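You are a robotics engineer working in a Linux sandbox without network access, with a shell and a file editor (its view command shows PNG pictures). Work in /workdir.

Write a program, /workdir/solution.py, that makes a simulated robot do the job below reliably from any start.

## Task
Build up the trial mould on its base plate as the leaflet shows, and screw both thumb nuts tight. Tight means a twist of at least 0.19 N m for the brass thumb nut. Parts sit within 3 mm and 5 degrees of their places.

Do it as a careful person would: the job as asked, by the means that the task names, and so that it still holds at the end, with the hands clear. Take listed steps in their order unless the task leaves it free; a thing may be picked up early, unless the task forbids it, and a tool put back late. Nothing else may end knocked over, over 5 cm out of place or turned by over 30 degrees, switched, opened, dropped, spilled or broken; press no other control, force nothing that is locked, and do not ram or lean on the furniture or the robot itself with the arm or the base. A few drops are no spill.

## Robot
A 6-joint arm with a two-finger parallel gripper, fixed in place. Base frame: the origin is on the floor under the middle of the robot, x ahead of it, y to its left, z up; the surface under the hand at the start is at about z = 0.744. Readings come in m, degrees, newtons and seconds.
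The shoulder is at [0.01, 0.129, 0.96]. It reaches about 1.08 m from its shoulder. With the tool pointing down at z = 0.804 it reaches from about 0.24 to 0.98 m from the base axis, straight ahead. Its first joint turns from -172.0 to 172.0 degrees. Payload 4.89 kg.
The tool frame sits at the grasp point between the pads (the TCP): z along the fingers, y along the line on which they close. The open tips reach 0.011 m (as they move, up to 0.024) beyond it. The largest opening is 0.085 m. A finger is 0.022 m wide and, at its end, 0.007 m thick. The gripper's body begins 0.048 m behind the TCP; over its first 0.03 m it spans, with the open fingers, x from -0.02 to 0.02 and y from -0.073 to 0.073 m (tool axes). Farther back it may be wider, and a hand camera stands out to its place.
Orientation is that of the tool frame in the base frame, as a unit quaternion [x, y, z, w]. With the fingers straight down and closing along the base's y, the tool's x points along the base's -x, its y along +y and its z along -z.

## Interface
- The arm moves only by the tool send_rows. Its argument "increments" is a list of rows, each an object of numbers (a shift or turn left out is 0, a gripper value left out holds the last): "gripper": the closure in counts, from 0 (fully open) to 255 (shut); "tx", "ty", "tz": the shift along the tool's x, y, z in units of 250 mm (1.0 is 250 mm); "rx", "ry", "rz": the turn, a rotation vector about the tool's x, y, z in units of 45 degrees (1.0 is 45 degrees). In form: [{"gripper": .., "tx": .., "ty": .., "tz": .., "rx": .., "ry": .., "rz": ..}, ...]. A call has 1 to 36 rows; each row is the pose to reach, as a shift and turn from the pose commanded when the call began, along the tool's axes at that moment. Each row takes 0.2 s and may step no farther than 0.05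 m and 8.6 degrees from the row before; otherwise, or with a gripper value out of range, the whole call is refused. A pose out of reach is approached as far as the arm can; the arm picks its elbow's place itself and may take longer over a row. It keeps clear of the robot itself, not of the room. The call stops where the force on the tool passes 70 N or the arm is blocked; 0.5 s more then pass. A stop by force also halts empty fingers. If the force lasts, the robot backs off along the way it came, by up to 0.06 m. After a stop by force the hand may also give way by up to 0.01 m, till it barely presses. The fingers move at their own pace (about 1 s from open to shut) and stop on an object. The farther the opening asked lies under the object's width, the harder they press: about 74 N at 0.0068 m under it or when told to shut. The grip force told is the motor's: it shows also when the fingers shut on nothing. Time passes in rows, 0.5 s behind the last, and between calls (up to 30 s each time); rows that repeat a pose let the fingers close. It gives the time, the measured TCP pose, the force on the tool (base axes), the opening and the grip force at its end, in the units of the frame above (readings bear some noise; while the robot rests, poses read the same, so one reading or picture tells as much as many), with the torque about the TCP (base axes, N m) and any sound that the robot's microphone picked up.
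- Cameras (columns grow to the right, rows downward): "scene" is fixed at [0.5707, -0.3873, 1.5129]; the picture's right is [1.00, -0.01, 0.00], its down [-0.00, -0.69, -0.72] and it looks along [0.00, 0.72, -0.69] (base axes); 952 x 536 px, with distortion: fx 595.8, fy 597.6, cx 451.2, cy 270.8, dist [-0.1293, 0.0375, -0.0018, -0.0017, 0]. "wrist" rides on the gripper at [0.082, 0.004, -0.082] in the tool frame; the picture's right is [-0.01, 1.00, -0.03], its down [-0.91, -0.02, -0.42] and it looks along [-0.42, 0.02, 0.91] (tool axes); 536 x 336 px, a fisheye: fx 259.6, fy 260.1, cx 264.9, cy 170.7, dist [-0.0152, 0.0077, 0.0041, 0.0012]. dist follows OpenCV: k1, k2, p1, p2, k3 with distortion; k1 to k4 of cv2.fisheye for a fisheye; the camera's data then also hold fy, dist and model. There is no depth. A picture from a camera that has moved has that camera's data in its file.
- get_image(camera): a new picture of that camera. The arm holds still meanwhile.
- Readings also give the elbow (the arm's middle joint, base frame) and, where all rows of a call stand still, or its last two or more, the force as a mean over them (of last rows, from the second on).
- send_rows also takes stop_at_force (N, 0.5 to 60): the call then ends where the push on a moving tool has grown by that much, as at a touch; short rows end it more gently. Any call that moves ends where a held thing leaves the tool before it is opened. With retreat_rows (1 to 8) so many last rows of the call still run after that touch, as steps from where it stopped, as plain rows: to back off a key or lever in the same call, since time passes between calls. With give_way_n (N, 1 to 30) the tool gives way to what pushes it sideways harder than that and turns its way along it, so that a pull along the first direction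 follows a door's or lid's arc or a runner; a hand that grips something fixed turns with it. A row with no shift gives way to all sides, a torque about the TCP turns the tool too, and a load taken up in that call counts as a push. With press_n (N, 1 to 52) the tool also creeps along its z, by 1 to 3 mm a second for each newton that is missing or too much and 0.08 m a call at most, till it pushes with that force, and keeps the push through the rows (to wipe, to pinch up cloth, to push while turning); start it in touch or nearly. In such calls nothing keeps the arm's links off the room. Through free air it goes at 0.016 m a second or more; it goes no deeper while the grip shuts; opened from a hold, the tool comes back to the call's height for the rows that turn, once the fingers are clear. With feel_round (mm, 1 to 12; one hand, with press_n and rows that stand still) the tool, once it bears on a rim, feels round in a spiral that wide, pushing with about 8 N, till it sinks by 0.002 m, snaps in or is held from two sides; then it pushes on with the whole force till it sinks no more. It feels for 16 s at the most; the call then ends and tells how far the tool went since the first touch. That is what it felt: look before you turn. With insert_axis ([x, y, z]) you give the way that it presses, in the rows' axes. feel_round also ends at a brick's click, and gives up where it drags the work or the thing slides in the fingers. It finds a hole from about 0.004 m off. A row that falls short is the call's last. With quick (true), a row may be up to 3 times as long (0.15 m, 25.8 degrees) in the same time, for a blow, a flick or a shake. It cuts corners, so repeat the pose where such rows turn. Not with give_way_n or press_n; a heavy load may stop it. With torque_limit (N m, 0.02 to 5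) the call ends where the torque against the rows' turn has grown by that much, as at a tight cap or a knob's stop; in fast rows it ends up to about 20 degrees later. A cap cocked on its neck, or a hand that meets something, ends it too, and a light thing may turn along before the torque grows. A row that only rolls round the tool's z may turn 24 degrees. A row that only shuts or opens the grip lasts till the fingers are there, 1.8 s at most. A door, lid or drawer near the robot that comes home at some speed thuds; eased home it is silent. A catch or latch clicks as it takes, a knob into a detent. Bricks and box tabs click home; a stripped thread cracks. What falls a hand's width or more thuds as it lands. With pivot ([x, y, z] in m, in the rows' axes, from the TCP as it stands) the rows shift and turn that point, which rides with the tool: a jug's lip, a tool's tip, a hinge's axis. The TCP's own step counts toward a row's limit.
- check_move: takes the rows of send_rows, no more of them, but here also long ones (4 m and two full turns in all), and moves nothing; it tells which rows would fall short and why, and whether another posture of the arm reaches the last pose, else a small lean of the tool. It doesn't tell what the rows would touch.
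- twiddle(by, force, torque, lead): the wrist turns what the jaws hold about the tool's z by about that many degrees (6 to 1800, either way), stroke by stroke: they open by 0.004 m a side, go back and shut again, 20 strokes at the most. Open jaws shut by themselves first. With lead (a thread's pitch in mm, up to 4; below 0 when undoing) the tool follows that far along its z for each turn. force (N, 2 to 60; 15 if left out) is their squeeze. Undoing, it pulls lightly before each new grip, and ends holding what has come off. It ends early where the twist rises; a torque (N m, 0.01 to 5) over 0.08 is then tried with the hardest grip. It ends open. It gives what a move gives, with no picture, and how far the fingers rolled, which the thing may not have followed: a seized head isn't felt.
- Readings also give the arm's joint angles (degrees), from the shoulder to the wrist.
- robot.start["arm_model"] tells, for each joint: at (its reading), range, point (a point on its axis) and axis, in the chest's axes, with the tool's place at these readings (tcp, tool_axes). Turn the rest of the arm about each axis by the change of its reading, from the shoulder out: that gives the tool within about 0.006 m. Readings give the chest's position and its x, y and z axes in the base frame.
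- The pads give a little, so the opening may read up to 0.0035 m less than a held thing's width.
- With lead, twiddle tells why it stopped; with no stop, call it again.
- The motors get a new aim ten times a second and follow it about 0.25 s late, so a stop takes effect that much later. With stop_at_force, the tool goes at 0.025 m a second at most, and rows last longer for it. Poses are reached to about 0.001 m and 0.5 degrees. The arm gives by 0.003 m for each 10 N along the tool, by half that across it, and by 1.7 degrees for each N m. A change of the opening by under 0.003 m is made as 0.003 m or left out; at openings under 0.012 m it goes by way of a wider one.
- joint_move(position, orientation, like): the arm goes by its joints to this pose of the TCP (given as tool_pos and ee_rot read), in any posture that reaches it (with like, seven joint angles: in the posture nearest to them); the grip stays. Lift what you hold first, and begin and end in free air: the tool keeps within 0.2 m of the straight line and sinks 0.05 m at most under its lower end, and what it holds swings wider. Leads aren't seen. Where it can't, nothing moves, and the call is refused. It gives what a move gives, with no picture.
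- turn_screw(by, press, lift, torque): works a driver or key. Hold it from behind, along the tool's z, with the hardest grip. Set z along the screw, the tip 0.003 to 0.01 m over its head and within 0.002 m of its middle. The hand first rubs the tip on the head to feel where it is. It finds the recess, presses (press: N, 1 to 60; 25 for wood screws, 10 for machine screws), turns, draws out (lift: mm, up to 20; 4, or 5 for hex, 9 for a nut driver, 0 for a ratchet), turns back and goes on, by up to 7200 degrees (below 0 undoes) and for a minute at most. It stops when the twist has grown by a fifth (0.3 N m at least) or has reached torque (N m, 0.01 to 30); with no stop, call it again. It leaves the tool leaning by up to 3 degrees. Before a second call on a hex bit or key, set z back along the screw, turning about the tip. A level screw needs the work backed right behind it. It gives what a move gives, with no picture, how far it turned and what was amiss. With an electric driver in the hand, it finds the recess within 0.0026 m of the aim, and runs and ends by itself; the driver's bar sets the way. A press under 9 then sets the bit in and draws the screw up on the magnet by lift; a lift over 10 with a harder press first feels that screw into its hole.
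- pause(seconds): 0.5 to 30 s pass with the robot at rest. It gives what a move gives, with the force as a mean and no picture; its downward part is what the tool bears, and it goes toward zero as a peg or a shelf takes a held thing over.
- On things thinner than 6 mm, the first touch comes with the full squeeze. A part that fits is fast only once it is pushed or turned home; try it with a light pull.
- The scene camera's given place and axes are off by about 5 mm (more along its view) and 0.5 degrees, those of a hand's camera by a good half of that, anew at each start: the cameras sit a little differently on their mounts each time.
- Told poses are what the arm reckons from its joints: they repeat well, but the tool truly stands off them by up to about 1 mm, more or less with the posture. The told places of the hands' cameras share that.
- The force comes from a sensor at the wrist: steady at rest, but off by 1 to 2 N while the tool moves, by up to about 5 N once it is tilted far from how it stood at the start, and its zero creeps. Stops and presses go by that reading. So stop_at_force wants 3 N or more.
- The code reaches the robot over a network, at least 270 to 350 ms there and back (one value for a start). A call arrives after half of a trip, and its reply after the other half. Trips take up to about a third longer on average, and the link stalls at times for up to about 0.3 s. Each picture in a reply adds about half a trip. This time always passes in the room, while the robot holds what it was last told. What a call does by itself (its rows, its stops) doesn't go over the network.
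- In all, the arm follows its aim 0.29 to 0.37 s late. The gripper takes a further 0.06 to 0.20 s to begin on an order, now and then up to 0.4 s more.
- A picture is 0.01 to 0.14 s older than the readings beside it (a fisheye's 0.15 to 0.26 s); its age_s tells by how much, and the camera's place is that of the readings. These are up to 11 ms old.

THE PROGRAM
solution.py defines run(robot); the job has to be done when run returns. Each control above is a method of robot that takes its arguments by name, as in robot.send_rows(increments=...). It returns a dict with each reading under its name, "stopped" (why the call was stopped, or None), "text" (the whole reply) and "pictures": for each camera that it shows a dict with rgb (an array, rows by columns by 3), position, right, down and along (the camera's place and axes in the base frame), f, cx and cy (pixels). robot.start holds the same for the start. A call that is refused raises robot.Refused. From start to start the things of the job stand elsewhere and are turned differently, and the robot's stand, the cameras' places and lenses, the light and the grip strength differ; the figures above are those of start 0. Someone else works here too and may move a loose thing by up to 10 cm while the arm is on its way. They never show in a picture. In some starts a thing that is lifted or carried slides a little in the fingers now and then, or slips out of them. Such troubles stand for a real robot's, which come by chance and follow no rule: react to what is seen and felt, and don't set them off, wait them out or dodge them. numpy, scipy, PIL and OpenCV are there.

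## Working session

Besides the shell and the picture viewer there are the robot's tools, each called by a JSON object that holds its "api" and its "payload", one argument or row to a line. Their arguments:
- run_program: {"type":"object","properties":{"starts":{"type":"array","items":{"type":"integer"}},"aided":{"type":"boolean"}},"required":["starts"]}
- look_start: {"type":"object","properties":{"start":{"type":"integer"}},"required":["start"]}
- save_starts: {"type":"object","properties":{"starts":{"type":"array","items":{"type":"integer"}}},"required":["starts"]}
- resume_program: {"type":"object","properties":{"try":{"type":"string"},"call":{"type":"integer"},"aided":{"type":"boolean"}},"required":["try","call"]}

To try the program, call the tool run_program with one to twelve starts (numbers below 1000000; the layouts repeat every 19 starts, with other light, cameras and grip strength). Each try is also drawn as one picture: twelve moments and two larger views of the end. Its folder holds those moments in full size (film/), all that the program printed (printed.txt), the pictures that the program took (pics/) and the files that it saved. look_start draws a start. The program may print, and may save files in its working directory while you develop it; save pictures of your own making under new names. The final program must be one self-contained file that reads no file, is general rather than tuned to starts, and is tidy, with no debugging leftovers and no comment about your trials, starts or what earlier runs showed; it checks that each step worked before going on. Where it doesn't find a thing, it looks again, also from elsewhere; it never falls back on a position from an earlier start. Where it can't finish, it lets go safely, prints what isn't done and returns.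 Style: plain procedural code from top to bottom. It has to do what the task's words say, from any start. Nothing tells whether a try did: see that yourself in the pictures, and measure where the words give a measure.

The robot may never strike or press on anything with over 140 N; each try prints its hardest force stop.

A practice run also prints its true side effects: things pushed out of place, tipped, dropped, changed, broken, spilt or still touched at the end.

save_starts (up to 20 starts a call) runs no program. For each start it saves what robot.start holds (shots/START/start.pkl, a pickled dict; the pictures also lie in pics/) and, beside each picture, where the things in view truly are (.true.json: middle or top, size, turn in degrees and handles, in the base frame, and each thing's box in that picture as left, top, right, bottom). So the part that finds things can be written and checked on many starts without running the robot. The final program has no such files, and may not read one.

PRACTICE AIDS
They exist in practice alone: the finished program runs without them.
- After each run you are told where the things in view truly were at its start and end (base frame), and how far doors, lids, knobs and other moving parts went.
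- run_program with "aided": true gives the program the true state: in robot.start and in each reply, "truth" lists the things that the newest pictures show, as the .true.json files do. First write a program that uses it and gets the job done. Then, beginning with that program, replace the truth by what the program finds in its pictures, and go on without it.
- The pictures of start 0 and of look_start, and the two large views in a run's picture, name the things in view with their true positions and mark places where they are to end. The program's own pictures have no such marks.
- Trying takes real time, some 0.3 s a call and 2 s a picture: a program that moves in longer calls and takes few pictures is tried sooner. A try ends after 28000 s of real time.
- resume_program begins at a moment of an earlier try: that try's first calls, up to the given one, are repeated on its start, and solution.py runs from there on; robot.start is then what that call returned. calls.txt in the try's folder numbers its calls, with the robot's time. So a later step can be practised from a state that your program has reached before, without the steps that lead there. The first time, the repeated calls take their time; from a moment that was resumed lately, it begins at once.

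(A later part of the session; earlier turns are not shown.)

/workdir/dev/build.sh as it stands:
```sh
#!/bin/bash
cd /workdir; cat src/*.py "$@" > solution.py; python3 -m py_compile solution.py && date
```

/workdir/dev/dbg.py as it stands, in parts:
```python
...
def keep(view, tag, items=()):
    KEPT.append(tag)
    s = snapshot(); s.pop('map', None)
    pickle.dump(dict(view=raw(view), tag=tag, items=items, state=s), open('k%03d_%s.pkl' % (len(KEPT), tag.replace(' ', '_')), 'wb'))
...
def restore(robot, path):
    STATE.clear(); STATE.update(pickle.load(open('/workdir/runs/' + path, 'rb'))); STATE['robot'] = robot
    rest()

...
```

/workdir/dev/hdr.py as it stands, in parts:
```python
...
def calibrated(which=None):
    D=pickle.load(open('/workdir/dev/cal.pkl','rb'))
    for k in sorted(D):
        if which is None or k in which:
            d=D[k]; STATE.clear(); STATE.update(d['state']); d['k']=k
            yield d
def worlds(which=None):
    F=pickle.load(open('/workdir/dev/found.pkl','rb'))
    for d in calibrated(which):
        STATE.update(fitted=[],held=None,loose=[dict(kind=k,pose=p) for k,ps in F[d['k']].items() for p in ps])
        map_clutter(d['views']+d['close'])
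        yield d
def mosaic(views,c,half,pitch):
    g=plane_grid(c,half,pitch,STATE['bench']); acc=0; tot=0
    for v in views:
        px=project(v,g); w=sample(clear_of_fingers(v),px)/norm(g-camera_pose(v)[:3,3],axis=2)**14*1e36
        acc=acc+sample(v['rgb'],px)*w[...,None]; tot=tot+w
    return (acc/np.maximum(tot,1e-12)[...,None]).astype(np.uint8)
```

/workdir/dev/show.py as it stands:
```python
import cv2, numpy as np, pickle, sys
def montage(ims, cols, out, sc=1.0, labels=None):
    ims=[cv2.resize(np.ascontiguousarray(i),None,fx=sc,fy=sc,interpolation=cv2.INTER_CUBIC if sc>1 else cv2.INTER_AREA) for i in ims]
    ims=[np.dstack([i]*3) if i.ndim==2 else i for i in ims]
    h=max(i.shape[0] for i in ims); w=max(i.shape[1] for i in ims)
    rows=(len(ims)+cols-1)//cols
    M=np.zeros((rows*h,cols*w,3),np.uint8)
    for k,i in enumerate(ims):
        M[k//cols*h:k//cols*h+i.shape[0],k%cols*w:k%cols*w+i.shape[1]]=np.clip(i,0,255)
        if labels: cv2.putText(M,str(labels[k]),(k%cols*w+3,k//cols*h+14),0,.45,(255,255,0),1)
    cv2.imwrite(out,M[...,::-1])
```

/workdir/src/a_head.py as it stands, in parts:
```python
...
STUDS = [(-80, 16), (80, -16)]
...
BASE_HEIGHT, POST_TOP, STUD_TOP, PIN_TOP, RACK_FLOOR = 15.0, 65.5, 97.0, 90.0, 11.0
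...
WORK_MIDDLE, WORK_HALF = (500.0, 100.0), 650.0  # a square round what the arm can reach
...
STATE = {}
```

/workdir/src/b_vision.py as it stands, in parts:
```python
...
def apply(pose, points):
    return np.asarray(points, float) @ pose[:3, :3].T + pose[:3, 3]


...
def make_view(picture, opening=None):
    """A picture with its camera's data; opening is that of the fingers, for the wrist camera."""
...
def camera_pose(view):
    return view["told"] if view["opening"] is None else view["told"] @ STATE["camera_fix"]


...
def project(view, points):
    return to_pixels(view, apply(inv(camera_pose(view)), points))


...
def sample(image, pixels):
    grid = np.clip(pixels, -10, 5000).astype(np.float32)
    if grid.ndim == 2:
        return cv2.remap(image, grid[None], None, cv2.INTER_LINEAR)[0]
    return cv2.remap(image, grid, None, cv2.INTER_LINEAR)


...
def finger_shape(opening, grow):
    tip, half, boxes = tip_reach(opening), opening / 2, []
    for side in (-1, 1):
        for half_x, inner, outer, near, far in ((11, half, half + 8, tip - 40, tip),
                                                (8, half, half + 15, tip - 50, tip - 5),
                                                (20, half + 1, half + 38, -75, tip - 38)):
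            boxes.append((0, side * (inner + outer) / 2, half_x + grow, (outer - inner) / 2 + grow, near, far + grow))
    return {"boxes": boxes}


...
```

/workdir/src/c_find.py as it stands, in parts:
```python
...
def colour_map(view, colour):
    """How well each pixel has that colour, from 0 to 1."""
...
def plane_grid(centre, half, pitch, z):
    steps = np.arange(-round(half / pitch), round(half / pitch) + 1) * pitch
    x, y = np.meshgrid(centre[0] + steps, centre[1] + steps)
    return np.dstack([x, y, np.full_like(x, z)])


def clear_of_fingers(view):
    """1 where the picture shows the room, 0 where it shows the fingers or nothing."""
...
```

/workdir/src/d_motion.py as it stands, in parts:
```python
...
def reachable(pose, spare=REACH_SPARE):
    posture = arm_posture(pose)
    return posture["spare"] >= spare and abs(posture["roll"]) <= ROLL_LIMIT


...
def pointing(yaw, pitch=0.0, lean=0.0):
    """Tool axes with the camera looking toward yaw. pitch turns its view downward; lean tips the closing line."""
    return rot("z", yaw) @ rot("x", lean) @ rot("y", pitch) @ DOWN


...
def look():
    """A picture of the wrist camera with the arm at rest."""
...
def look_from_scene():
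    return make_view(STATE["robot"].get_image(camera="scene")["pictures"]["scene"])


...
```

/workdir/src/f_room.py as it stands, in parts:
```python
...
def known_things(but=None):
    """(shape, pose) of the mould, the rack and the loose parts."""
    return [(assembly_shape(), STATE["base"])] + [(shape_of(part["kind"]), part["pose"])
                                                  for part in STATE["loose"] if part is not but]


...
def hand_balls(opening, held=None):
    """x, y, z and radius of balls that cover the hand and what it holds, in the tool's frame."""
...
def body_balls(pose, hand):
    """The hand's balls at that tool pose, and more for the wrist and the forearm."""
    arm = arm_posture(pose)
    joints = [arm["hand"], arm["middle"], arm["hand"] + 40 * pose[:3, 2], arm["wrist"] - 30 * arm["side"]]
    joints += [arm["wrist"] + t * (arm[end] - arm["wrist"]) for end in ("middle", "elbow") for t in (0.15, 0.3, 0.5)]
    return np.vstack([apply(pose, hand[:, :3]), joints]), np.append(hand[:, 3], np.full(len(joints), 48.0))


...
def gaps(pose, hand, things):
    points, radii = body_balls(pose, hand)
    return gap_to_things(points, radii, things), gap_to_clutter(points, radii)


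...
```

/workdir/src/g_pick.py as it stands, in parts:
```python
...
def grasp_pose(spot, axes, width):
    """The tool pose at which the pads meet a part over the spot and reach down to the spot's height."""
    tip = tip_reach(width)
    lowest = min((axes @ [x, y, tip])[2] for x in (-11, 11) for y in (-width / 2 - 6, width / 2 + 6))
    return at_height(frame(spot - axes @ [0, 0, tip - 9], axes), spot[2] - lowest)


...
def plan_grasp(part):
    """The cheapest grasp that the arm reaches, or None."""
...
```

View /workdir/v/a.png

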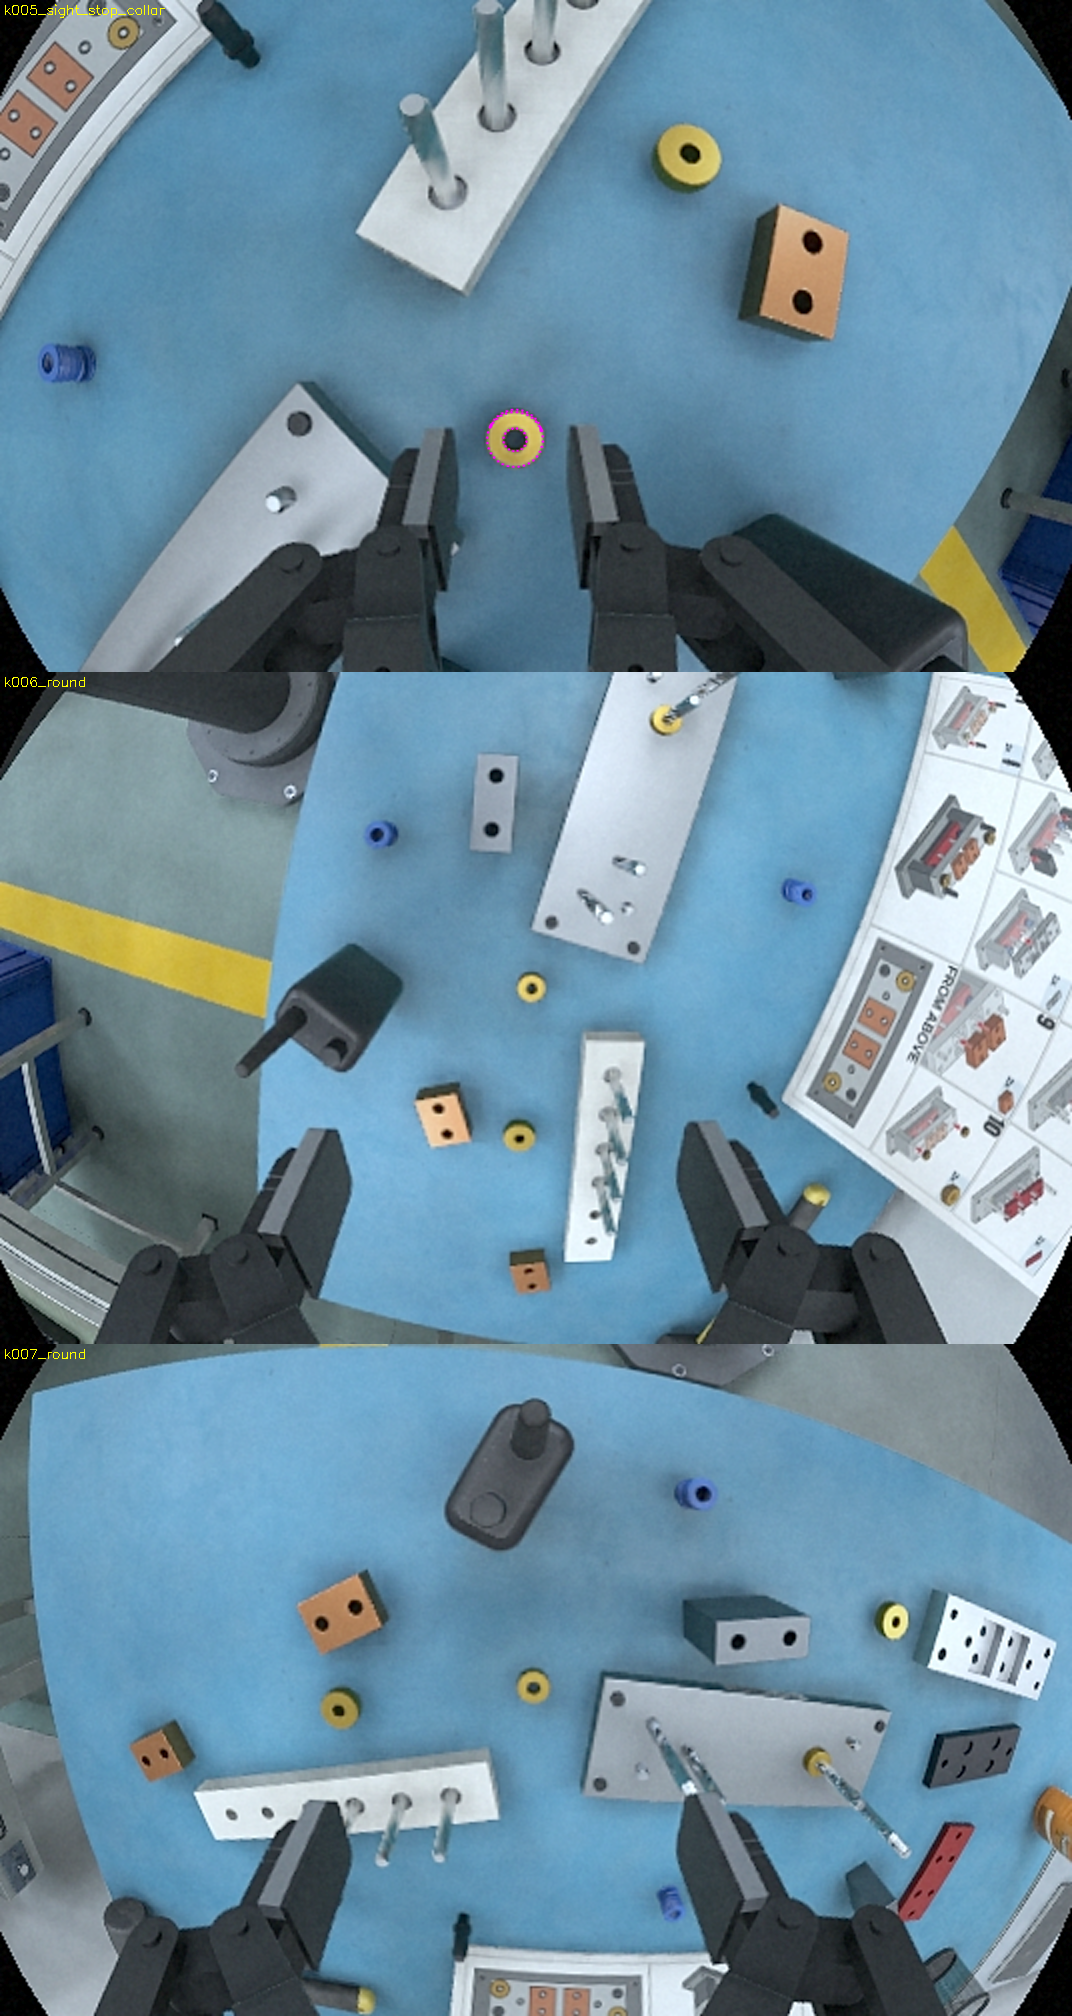

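```bash
cd /workdir && sed -n 74,84p runs/016_start0/calls.txt | cut -c1-400; cat > dev/t9.py <<'EOF'
from hdr import *
def log(*a): pass
STATE.update(pickle.load(open('/workdir/runs/016_start0/state_1.pkl','rb')))
part=[p for p in STATE['loose'] if p['kind']=='stop collar'][0]
g=plan_grasp(part); print(g)
print(gaps(g['pose'],hand_balls(g['opening']),known_things(part)))
pts,r=body_balls(g['pose'],hand_balls(g['opening'])); print((pts[:,2]-r).min()-STATE['bench'])
for yaw in range(0,360,20):
    p=grasp_pose(apply(part['pose'],[0,0,1.8]),pointing(yaw),20)
    print(yaw, reachable(p), gaps(p,hand_balls(34),known_things(part)), gaps(p,hand_balls(28),known_things(part)))
EOF
cd dev && OMP_NUM_THREADS=1 python3 t9.py
```

```text
74 176.6 s pause
75 176.8 s get_image
76 179.0 s send_rows
77 180.1 s send_rows
78 188.2 s send_rows
79 189.8 s send_rows
80 191.0 s pause
81 191.3 s get_image
82 195.8 s send_rows
83 197.1 s pause
84 197.3 s get_image
{'cost': np.float64(84.11876506863055), 'pose': array([[  0.88,  -0.  ,   0.47, 639.28],
       [ -0.  ,  -1.  ,  -0.  , 258.17],
       [  0.47,   0.  ,  -0.88, 772.17],
       [  0.  ,   0.  ,   0.  ,   1.  ]]), 'width': np.float64(20.147873629794365), 'opening': np.float64(28.147873629794365), 'regrip': True}
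(np.float64(9.135874301865197), np.float64(37.03125))
2.2337579942959565
0 True (np.float64(14.015773421751831), np.float64(-45.366452352941224)) (np.float64(16.174079448011398), np.float64(-45.366452352941224))
20 True (np.float64(10.105601315271471), np.float64(-45.366452352941224)) (np.float64(12.846441263457294), np.float64(-45.366452352941224))
40 True (np.float64(10.113948818271226), np.float64(-45.366452352941224)) (np.float64(13.106747361478867), np.float64(-45.366452352941224))
60 True (np.float64(9.628133234307782), np.float64(-45.366452352941224)) (np.float64(12.511925120560406), np.float64(-45.366452352941224))
80 True (np.float64(12.00385760898287), np.float64(-45.366452352941224)) (np.float64(14.430825397899255), np.float64(-45.366452352941224))
100 True (np.float64(14.85318732752874), np.float64(-45.366452352941224)) (np.float64(14.85318732752874), np.float64(-45.366452352941224))
120 True (np.float64(16.7944840657642), np.float64(-45.366452352941224)) (np.float64(16.7944840657642), np.float64(-45.366452352941224))
140 True (np.float64(14.164268413633131), np.float64(-45.366452352941224)) (np.float64(14.164268413633131), np.float64(-45.366452352941224))
160 True (np.float64(21.37284067367652), np.float64(-45.366452352941224)) (np.float64(22.688299639374705), np.float64(-45.366452352941224))
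180 True (np.float64(14.015773421751831), np.float64(-45.366452352941224)) (np.float64(16.174079448011398), np.float64(-45.366452352941224))
200 False (np.float64(10.105601315271471), np.float64(-45.366452352941224)) (np.float64(12.846441263457294), np.float64(-45.366452352941224))
220 True (np.float64(10.113948818271226), np.float64(-45.366452352941224)) (np.float64(13.106747361478867), np.float64(-45.366452352941224))
240 True (np.float64(9.628133234307782), np.float64(-45.366452352941224)) (np.float64(12.511925120560406), np.float64(-45.366452352941224))
260 True (np.float64(12.003857608982898), np.float64(-45.366452352941224)) (np.float64(14.430825397899255), np.float64(-45.366452352941224))
280 True (np.float64(14.169435226979804), np.float64(-45.366452352941224)) (np.float64(14.169435226979804), np.float64(-45.366452352941224))
300 True (np.float64(0.0), np.float64(-45.366452352941224)) (np.float64(0.0), np.float64(-45.366452352941224))
320 True (np.float64(2.216724567608191), np.float64(-45.366452352941224)) (np.float64(2.216724567608191), np.float64(-45.366452352941224))
340 True (np.float64(21.37284067367652), np.float64(-45.366452352941224)) (np.float64(22.688299639374705), np.float64(-45.366452352941224))
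```

View /workdir/runs/016_start0/film.png

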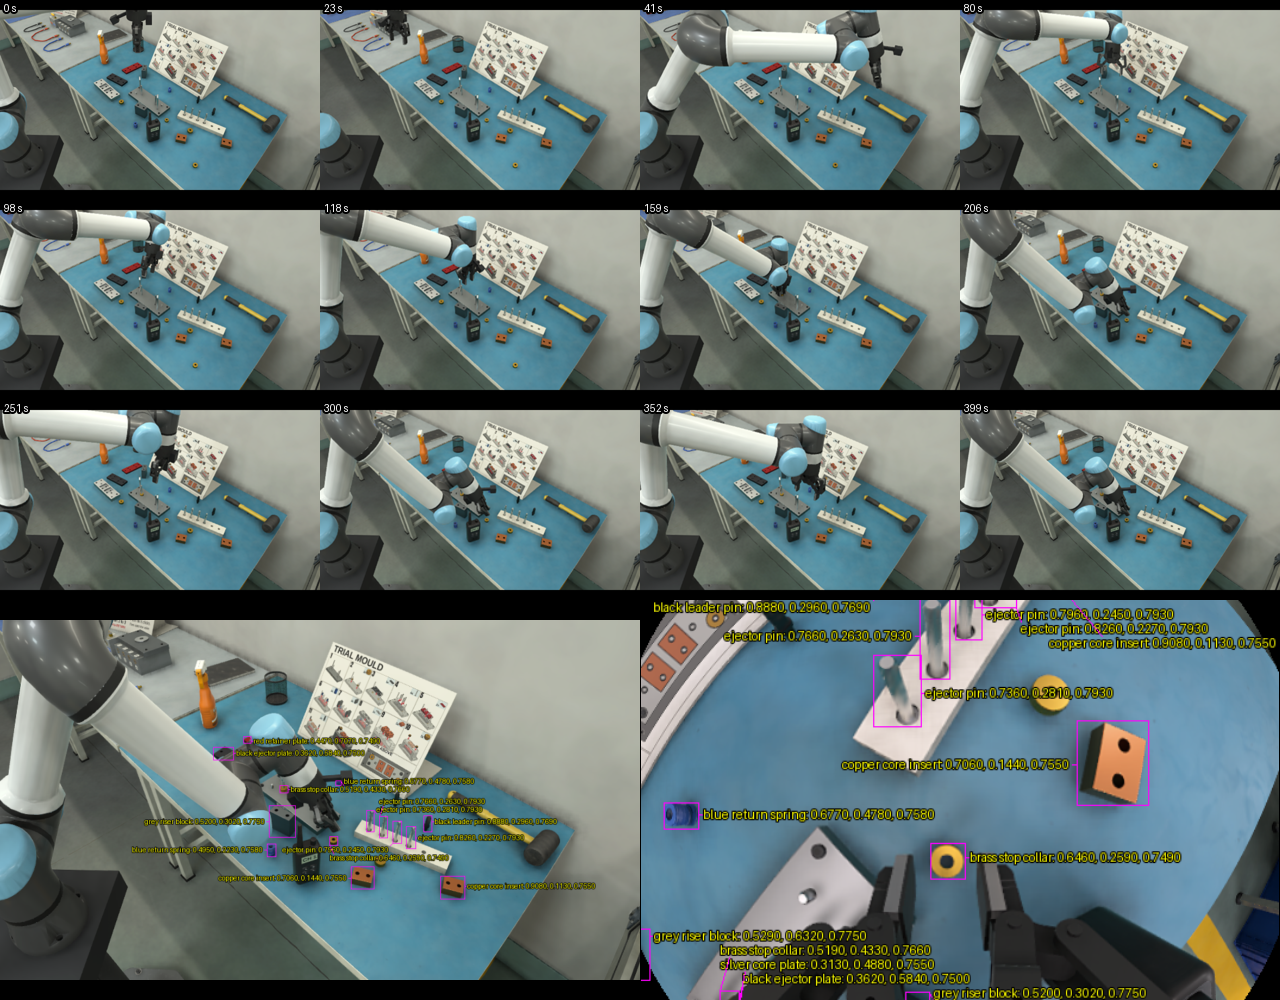

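```bash
cd /workdir && cat > dev/p8.py <<'EOF'
def run(robot):
    print(robot.start['text'])
    restore(robot,'016_start0/state_1.pkl')
    keep(look(),'a'); keep(look_from_scene(),'b')
    print(STATE['pose'][:3,3], STATE['force'], STATE['arm'])
EOF
dev/build.sh dev/dbg.py dev/p8.py
```

```text
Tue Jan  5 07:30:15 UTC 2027
```

{"api": "resume_program", "payload": {
  "try": "016_start0",
  "call": 76
}}

```text
start 0: the program ran to its end; ended at 183 s after 4 calls; force stops 0; side effects: none; picture: runs/017_start0/film.png
truly, at the start (base frame, m): black ejector plate middle [0.362, 0.584, 0.75], turned -37.0 degrees; red retainer plate middle [0.447, 0.707, 0.749], turned 40.0 degrees; silver core plate middle [0.313, 0.488, 0.755], turned 132.0 degrees; ejector pin middle [0.736, 0.281, 0.793], turned 93.0 degrees; ejector pin middle [0.766, 0.263, 0.793], turned 162.0 degrees; ejector pin middle [0.796, 0.245, 0.793], turned 74.0 degrees; ejector pin middle [0.826, 0.227, 0.793], turned 97.0 degrees; brass stop collar middle [0.751, 0.012, 0.749], turned 4.0 degrees; blue return spring middle [0.677, 0.478, 0.758], turned 135.0 degrees; grey riser block middle [0.529, 0.632, 0.775], turned 171.0 degrees; copper core insert middle [0.908, 0.113, 0.755], turned -110.0 degrees; black leader pin middle [0.888, 0.296, 0.769], turned 161.0 degrees; brass stop collar middle [0.646, 0.259, 0.749], turned -18.0 degrees; blue return spring middle [0.495, 0.223, 0.758], turned -99.0 degrees; grey riser block middle [0.52, 0.302, 0.775], turned 56.0 degrees; copper core insert middle [0.706, 0.144, 0.755], turned 73.0 degrees
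truly, at the end (base frame, m): black ejector plate middle [0.362, 0.584, 0.75], turned -37.0 degrees; red retainer plate middle [0.447, 0.707, 0.749], turned 40.0 degrees; silver core plate middle [0.313, 0.488, 0.755], turned 132.0 degrees; ejector pin middle [0.736, 0.281, 0.793], turned 93.0 degrees; ejector pin middle [0.766, 0.263, 0.793], turned 162.0 degrees; ejector pin middle [0.796, 0.245, 0.793], turned 74.0 degrees; ejector pin middle [0.826, 0.227, 0.793], turned 97.0 degrees; brass stop collar middle [0.519, 0.433, 0.766], turned 27.0 degrees; blue return spring middle [0.677, 0.478, 0.758], turned 135.0 degrees; grey riser block middle [0.529, 0.632, 0.775], turned 171.0 degrees; copper core insert middle [0.908, 0.113, 0.755], turned -110.0 degrees; black leader pin middle [0.888, 0.296, 0.769], turned 161.0 degrees; brass stop collar middle [0.646, 0.259, 0.749], turned -18.0 degrees; blue return spring middle [0.495, 0.223, 0.758], turned -99.0 degrees; grey riser block middle [0.52, 0.302, 0.775], turned 56.0 degrees; copper core insert middle [0.706, 0.144, 0.755], turned 73.0 degrees
time_s: 179.0
tool_pos: [0.6395, 0.2579, 0.8126]
ee_rot: [0.97, -0.002, 0.241, -0.001]
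ft_force: [-1.2, -1.6, 0.9]
wrist_torque: [0.11, -0.06, 0.09]
width: 0.0292
finger_force: 0.2
joint angles: [14.4, 32.4, 0.0, 117.1, 176.7, 96.6, -167.0]
elbow: [0.279, 0.0633, 1.3192]
joints allow a turn about the tool's z of: [340.0, 0.0]
chest position: [0.0, 0.0, 0.9599]
chest axes: [[1.0, 0.0, 0.0], [0.0, 1.0, 0.0], [0.0, 0.0, 1.0]]
stopped in row 6: the force on the tool changed by as much as was asked; the commanded pose now lies on the row's line, as far along as the tool got
[639.6 257.9 812.7] [-1.1 -1.4  0.8] {'shoulder': array([ 60. ,   0. , 959.9]), 'upper': np.float64(425.00762081022145), 'fore': np.float64(392.027473303217), 'aside': np.float64(133.99602), 'wrist': np.float64(100.0011306327434), 'hand': np.float64(242.03943)}
```

```bash
cd /workdir && python3 -c "
import pickle
s=pickle.load(open('shots/0/start.pkl','rb')); m=s['arm_model']; print(m['range'], m['at'])"; dev/K 3 0 330,120,640,420 runs/017_start0/k002_b.pkl
```

```text
[[-170.0, 170.0], [-95.0, 112.0], [0.0, 0.0], [2.0, 164.0], [-66.0, 273.0], [-170.0, 170.0], [-175.0, 175.0]] [21.17, 7.37, 0.0, 84.18, 91.58, 90.02, 21.22]
```

View /workdir/v/a.png

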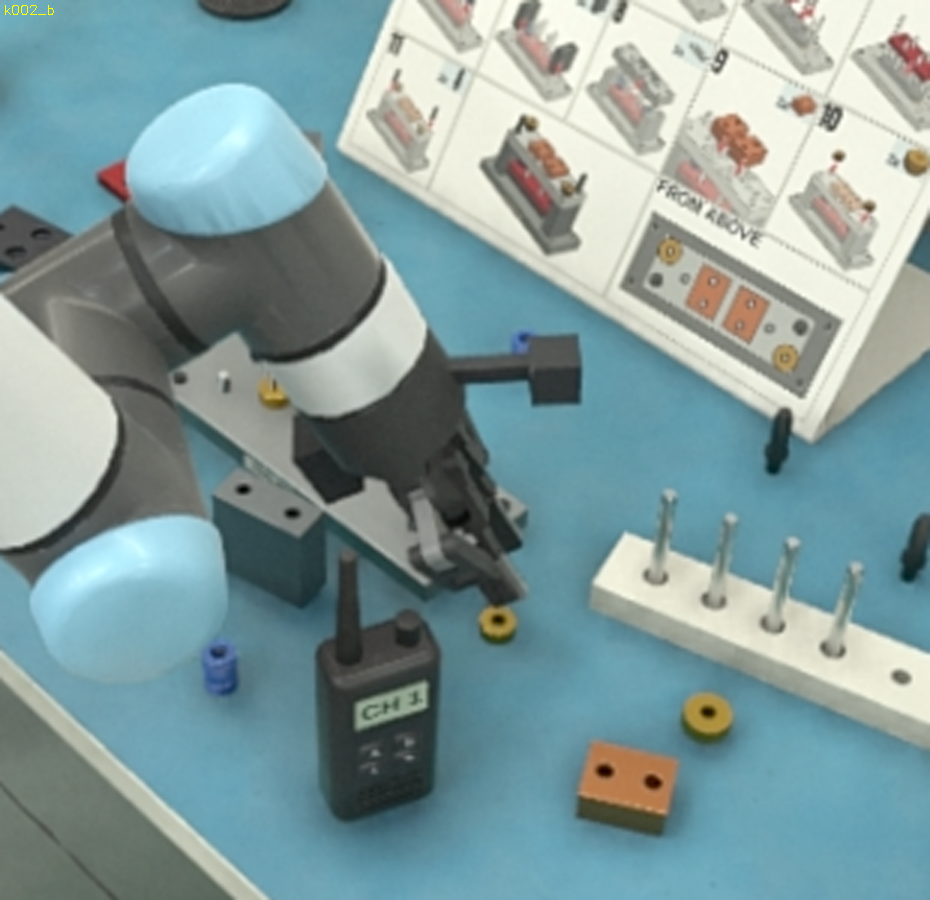

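```bash
cd /workdir/dev && cat > t9.py <<'EOF'
from hdr import *
d=pickle.load(open('/workdir/runs/017_start0/k002_b.pkl','rb')); STATE.update(d['state']); v=d['view']
T=STATE['pose']
for x,y in STUDS: print(apply(inv(T)@STATE['base'],STATE['scale']*np.array([x,y,STUD_TOP])))
sc=5; x0,y0,x1,y1=400,190,540,340
im=cv2.resize(v['rgb'][y0:y1,x0:x1],None,fx=sc,fy=sc,interpolation=cv2.INTER_CUBIC); im=(255*(im/255.)**.6).astype(np.uint8); im2=im.copy()
for q in project(v,apply(T,hand_balls(29)[:,:3])): cv2.circle(im2,tuple(np.round(((q-[x0,y0]+.5)*sc-.5)).astype(int)),1,(255,0,255),-1)
montage([im,im2],2,'/workdir/v/a.png',1,['',''])
EOF
python3 t9.py
```

```text
[ -92.62 -206.87 -102.44]
[-11.67 -65.33 -59.6 ]
```

View /workdir/v/a.png

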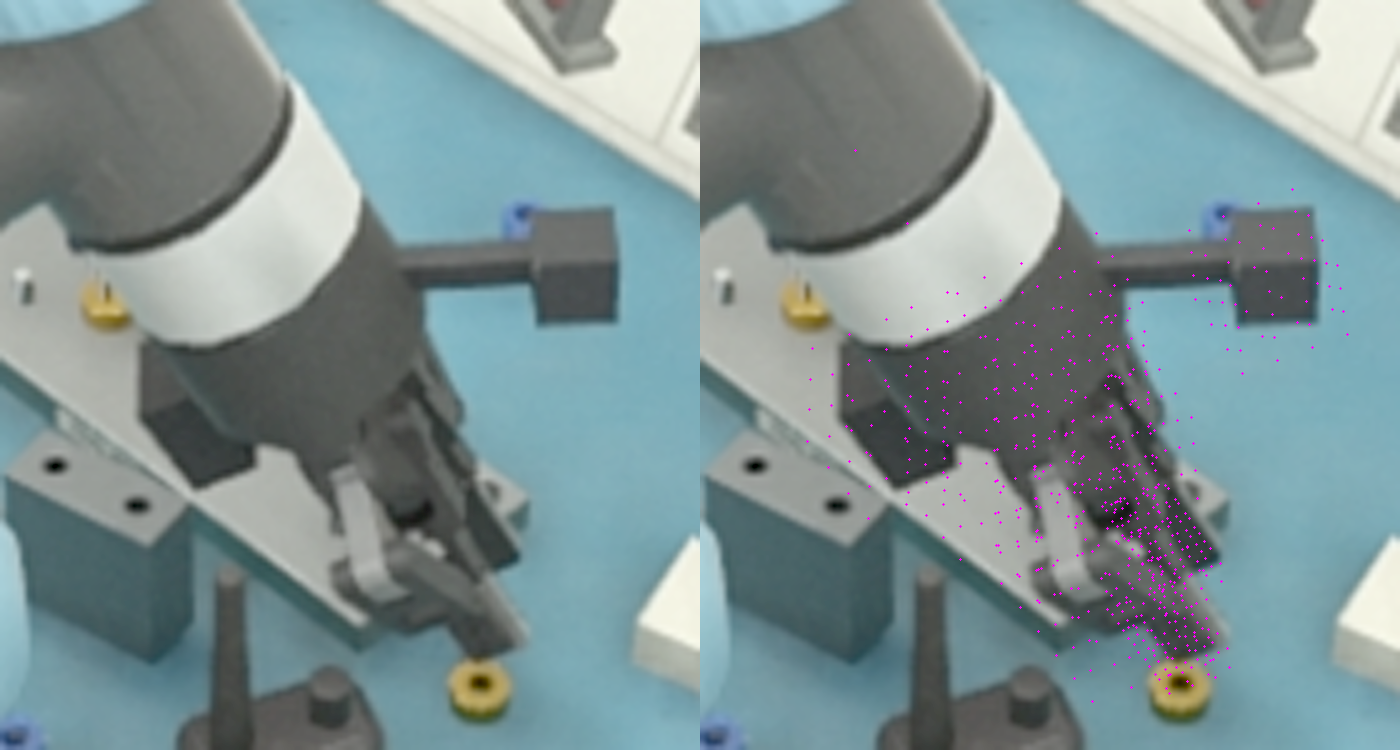

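```bash
cd /workdir && python3 - <<'EOF'
p='src/b_vision.py'; s=open(p).read()
s=s.replace("""                                                (20, half + 1, half + 38, -75, tip - 38)):""","""                                                (20, half + 1, half + 35, -75, tip - 38),
                                                (14, 30, 53 + half / 2, -55, -34),
                                                (14, 30, 68, -95, -53)):""")
open(p,'w').write(s)
EOF
cd dev && cat > t10.py <<'EOF'
from hdr import *
ims=[];labs=[]
for d in worlds([int(a) for a in sys.argv[1:]] or None):
    views=d['views']+d['close']; t=time.time()
    m=STATE['map']; cand=m['clutter'][::2,::2]<=20
    grid=plane_grid(STATE["base"][:2, 3], WORK_HALF, 10, STATE["bench"])
    zs=np.arange(0,270,10.)
    vox=(grid[cand][:,None,:]+zs[None,:,None]*[0,0,1])
    free=np.zeros(vox.shape[:2])
    for v in views:
        bare=((colour_map(v,'bench')>0.5)&(clear_of_fingers(v)>0)).astype(np.uint8)
        room=cv2.distanceTransform(bare,cv2.DIST_L2,3)
        eye=camera_pose(v)[:3,3]
        r=sample(room,project(v,vox))*norm(vox-eye,axis=2)/v['f'][0]
        free=np.maximum(free,r*(vox[...,2]<eye[2]-50))
    H=np.zeros(cand.shape); H[cand]=((free<7)*(zs+10)).max(1)
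    im=mosaic(d['views'],STATE['base'][:2,3],WORK_HALF,3.33)
    h=cv2.applyColorMap(cv2.resize((H/270*255).astype(np.uint8),im.shape[:2],interpolation=0),cv2.COLORMAP_JET)[...,::-1]
    ims+=[im[::-1],h[::-1]]; labs+=[str(d['k']),'%.1fs'%(time.time()-t)]
montage(ims,4,'/workdir/v/a.png',1,labs)
EOF
OMP_NUM_THREADS=1 python3 t10.py 0 2 4 7 12 15
```

```text
(no output)
```

View /workdir/v/a.png

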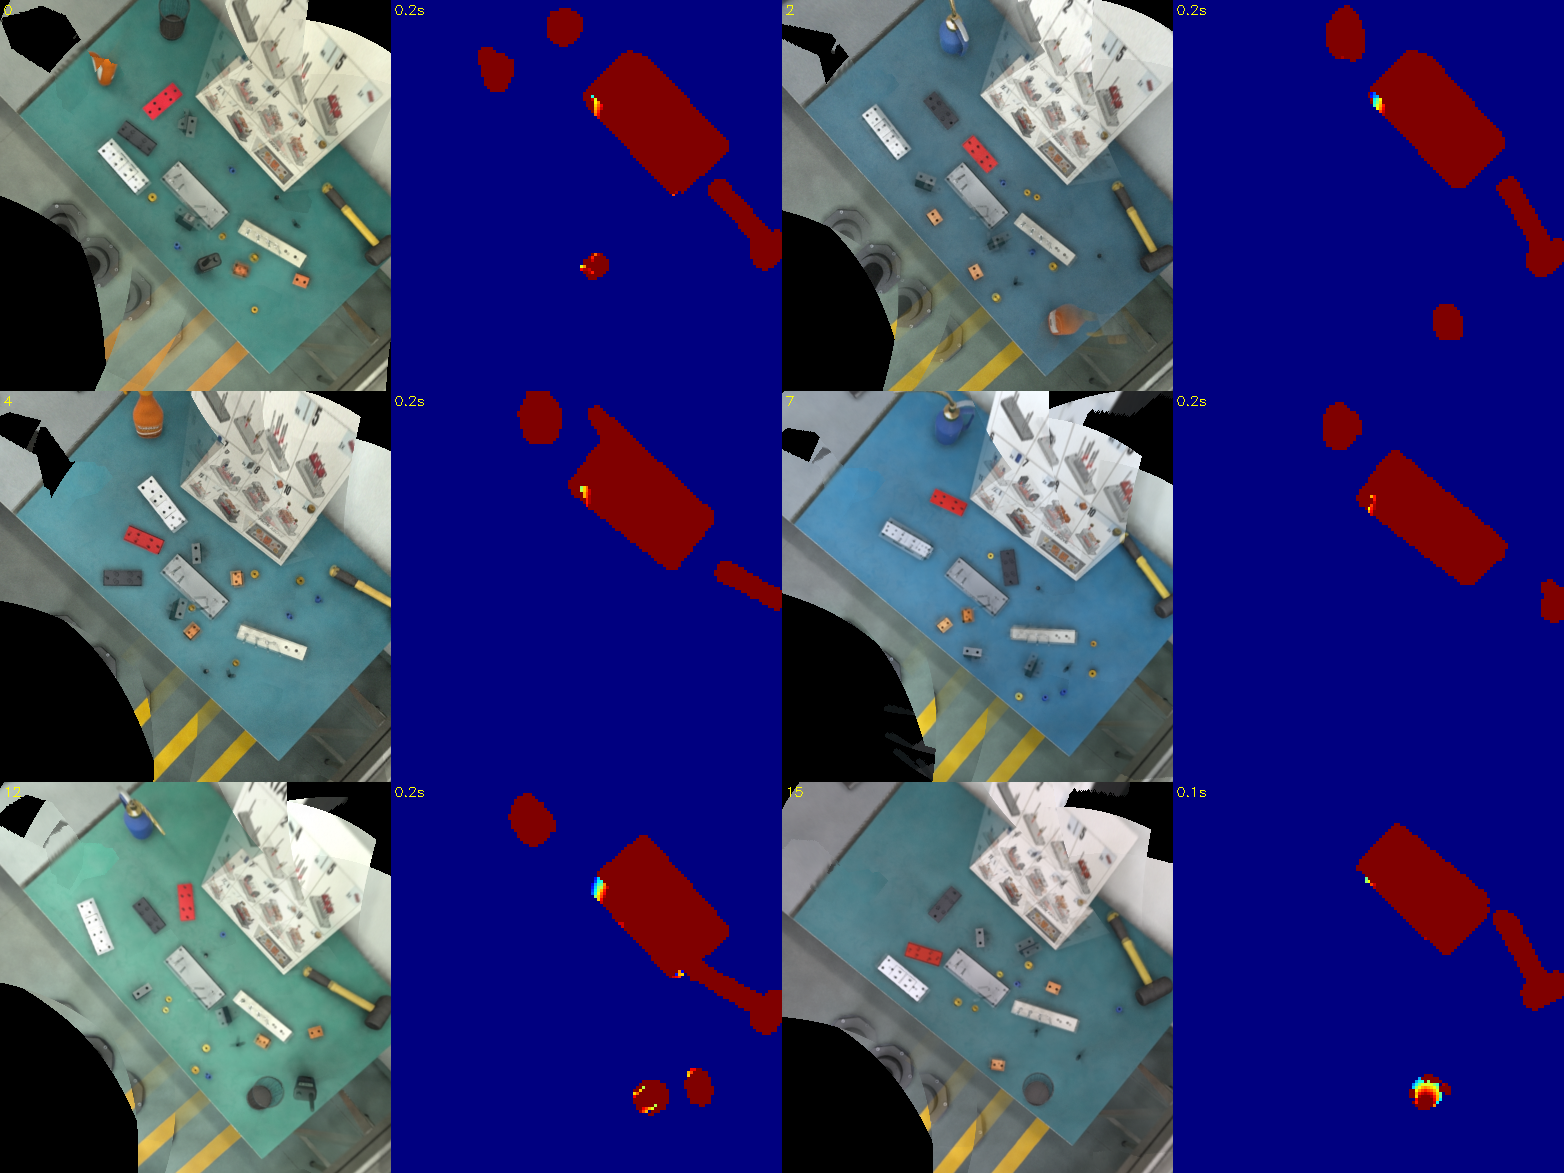

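```bash
cd /workdir && ls shots | tr '\n' ' '; cd dev; python3 -c "
from hdr import *
print([(d['k'],d['n']) for d in calibrated()]); print(d.keys() if 0 else '')"
```

```text
0 1 10 1000 11 12 13 14 15 16 17 18 19 2 23 28 3 38 4 42 47 5 6 61 7 8 9 [(0, 19), (1, 1), (2, 21), (3, 3), (4, 42), (5, 5), (6, 25), (7, 7), (8, 27), (9, 9), (10, 29), (11, 11), (12, 12), (13, 13), (14, 14), (15, 15), (16, 16), (17, 17), (18, 18)]
```

{"api": "save_starts", "payload": {
  "starts": [21,25,27,29]
}}

```text
shots/21: start.pkl, pics/000_scene.true.json, pics/000_wrist.true.json
shots/25: start.pkl, pics/000_scene.true.json, pics/000_wrist.true.json
shots/27: start.pkl, pics/000_scene.true.json, pics/000_wrist.true.json
shots/29: start.pkl, pics/000_scene.true.json, pics/000_wrist.true.json
```

```bash
cd /workdir/dev && grep -n "68, -95" ../src/b_vision.py; cat > t10.py <<'EOF'
from hdr import *
ims=[];labs=[]
for d in worlds([int(a) for a in sys.argv[1:]] or None):
    sv=make_view(pickle.load(open(f"/workdir/shots/{d['n']}/start.pkl",'rb'))['pictures']['scene'])
    views=d['views']+d['close']+[sv]; t=time.time()
    m=STATE['map']; cand=m['clutter'][::2,::2]<=20
    grid=plane_grid(STATE["base"][:2, 3], WORK_HALF, 10, STATE["bench"])
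    zs=np.arange(0,270,10.)
    vox=(grid[cand][:,None,:]+zs[None,:,None]*[0,0,1])
    free=np.zeros(vox.shape[:2],bool)
    for v in views:
        bare=((colour_map(v,'bench')>0.5)&(clear_of_fingers(v)>0)).astype(np.uint8)
        room=cv2.distanceTransform(bare,cv2.DIST_L2,3)
        eye=camera_pose(v)[:3,3]
        r=sample(room,project(v,vox))*norm(vox-eye,axis=2)/v['f'][0]
        free|=(r>(7 if v['opening'] else 16))&(vox[...,2]<eye[2]-50)
    O=np.zeros(cand.shape+zs.shape,bool); O[cand]=~free
    L,n=ndimage.label(O); O=np.isin(L,L[...,0][m['clutter'][::2,::2]<=0])&O
    H=(O*(zs+10)).max(2)
    im=cv2.resize(sv['rgb'][:,150:900],(547,391))
    h=cv2.applyColorMap(cv2.resize((H/270*255).astype(np.uint8),(391,391),interpolation=0),cv2.COLORMAP_JET)[...,::-1]
    ims+=[np.hstack([im,h[::-1,60:360]])]; labs+=[str(d['k'])]
    L,n=ndimage.label(cand); print(d['k'],ndimage.maximum(H,L,range(1,n+1)))
montage(ims,2,'/workdir/v/a.png',1,labs)
EOF
OMP_NUM_THREADS=1 python3 t10.py 0 2 4 7 12 15
```

```text
101:                                                (14, 30, 68, -95, -53)):
0 [270. 270. 270. 270. 270.]
2 [270. 270. 270. 270.]
4 [270. 270. 270.]
7 [270. 270. 270.]
12 [260. 270. 270. 270.]
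15 [260. 270. 270.]
```

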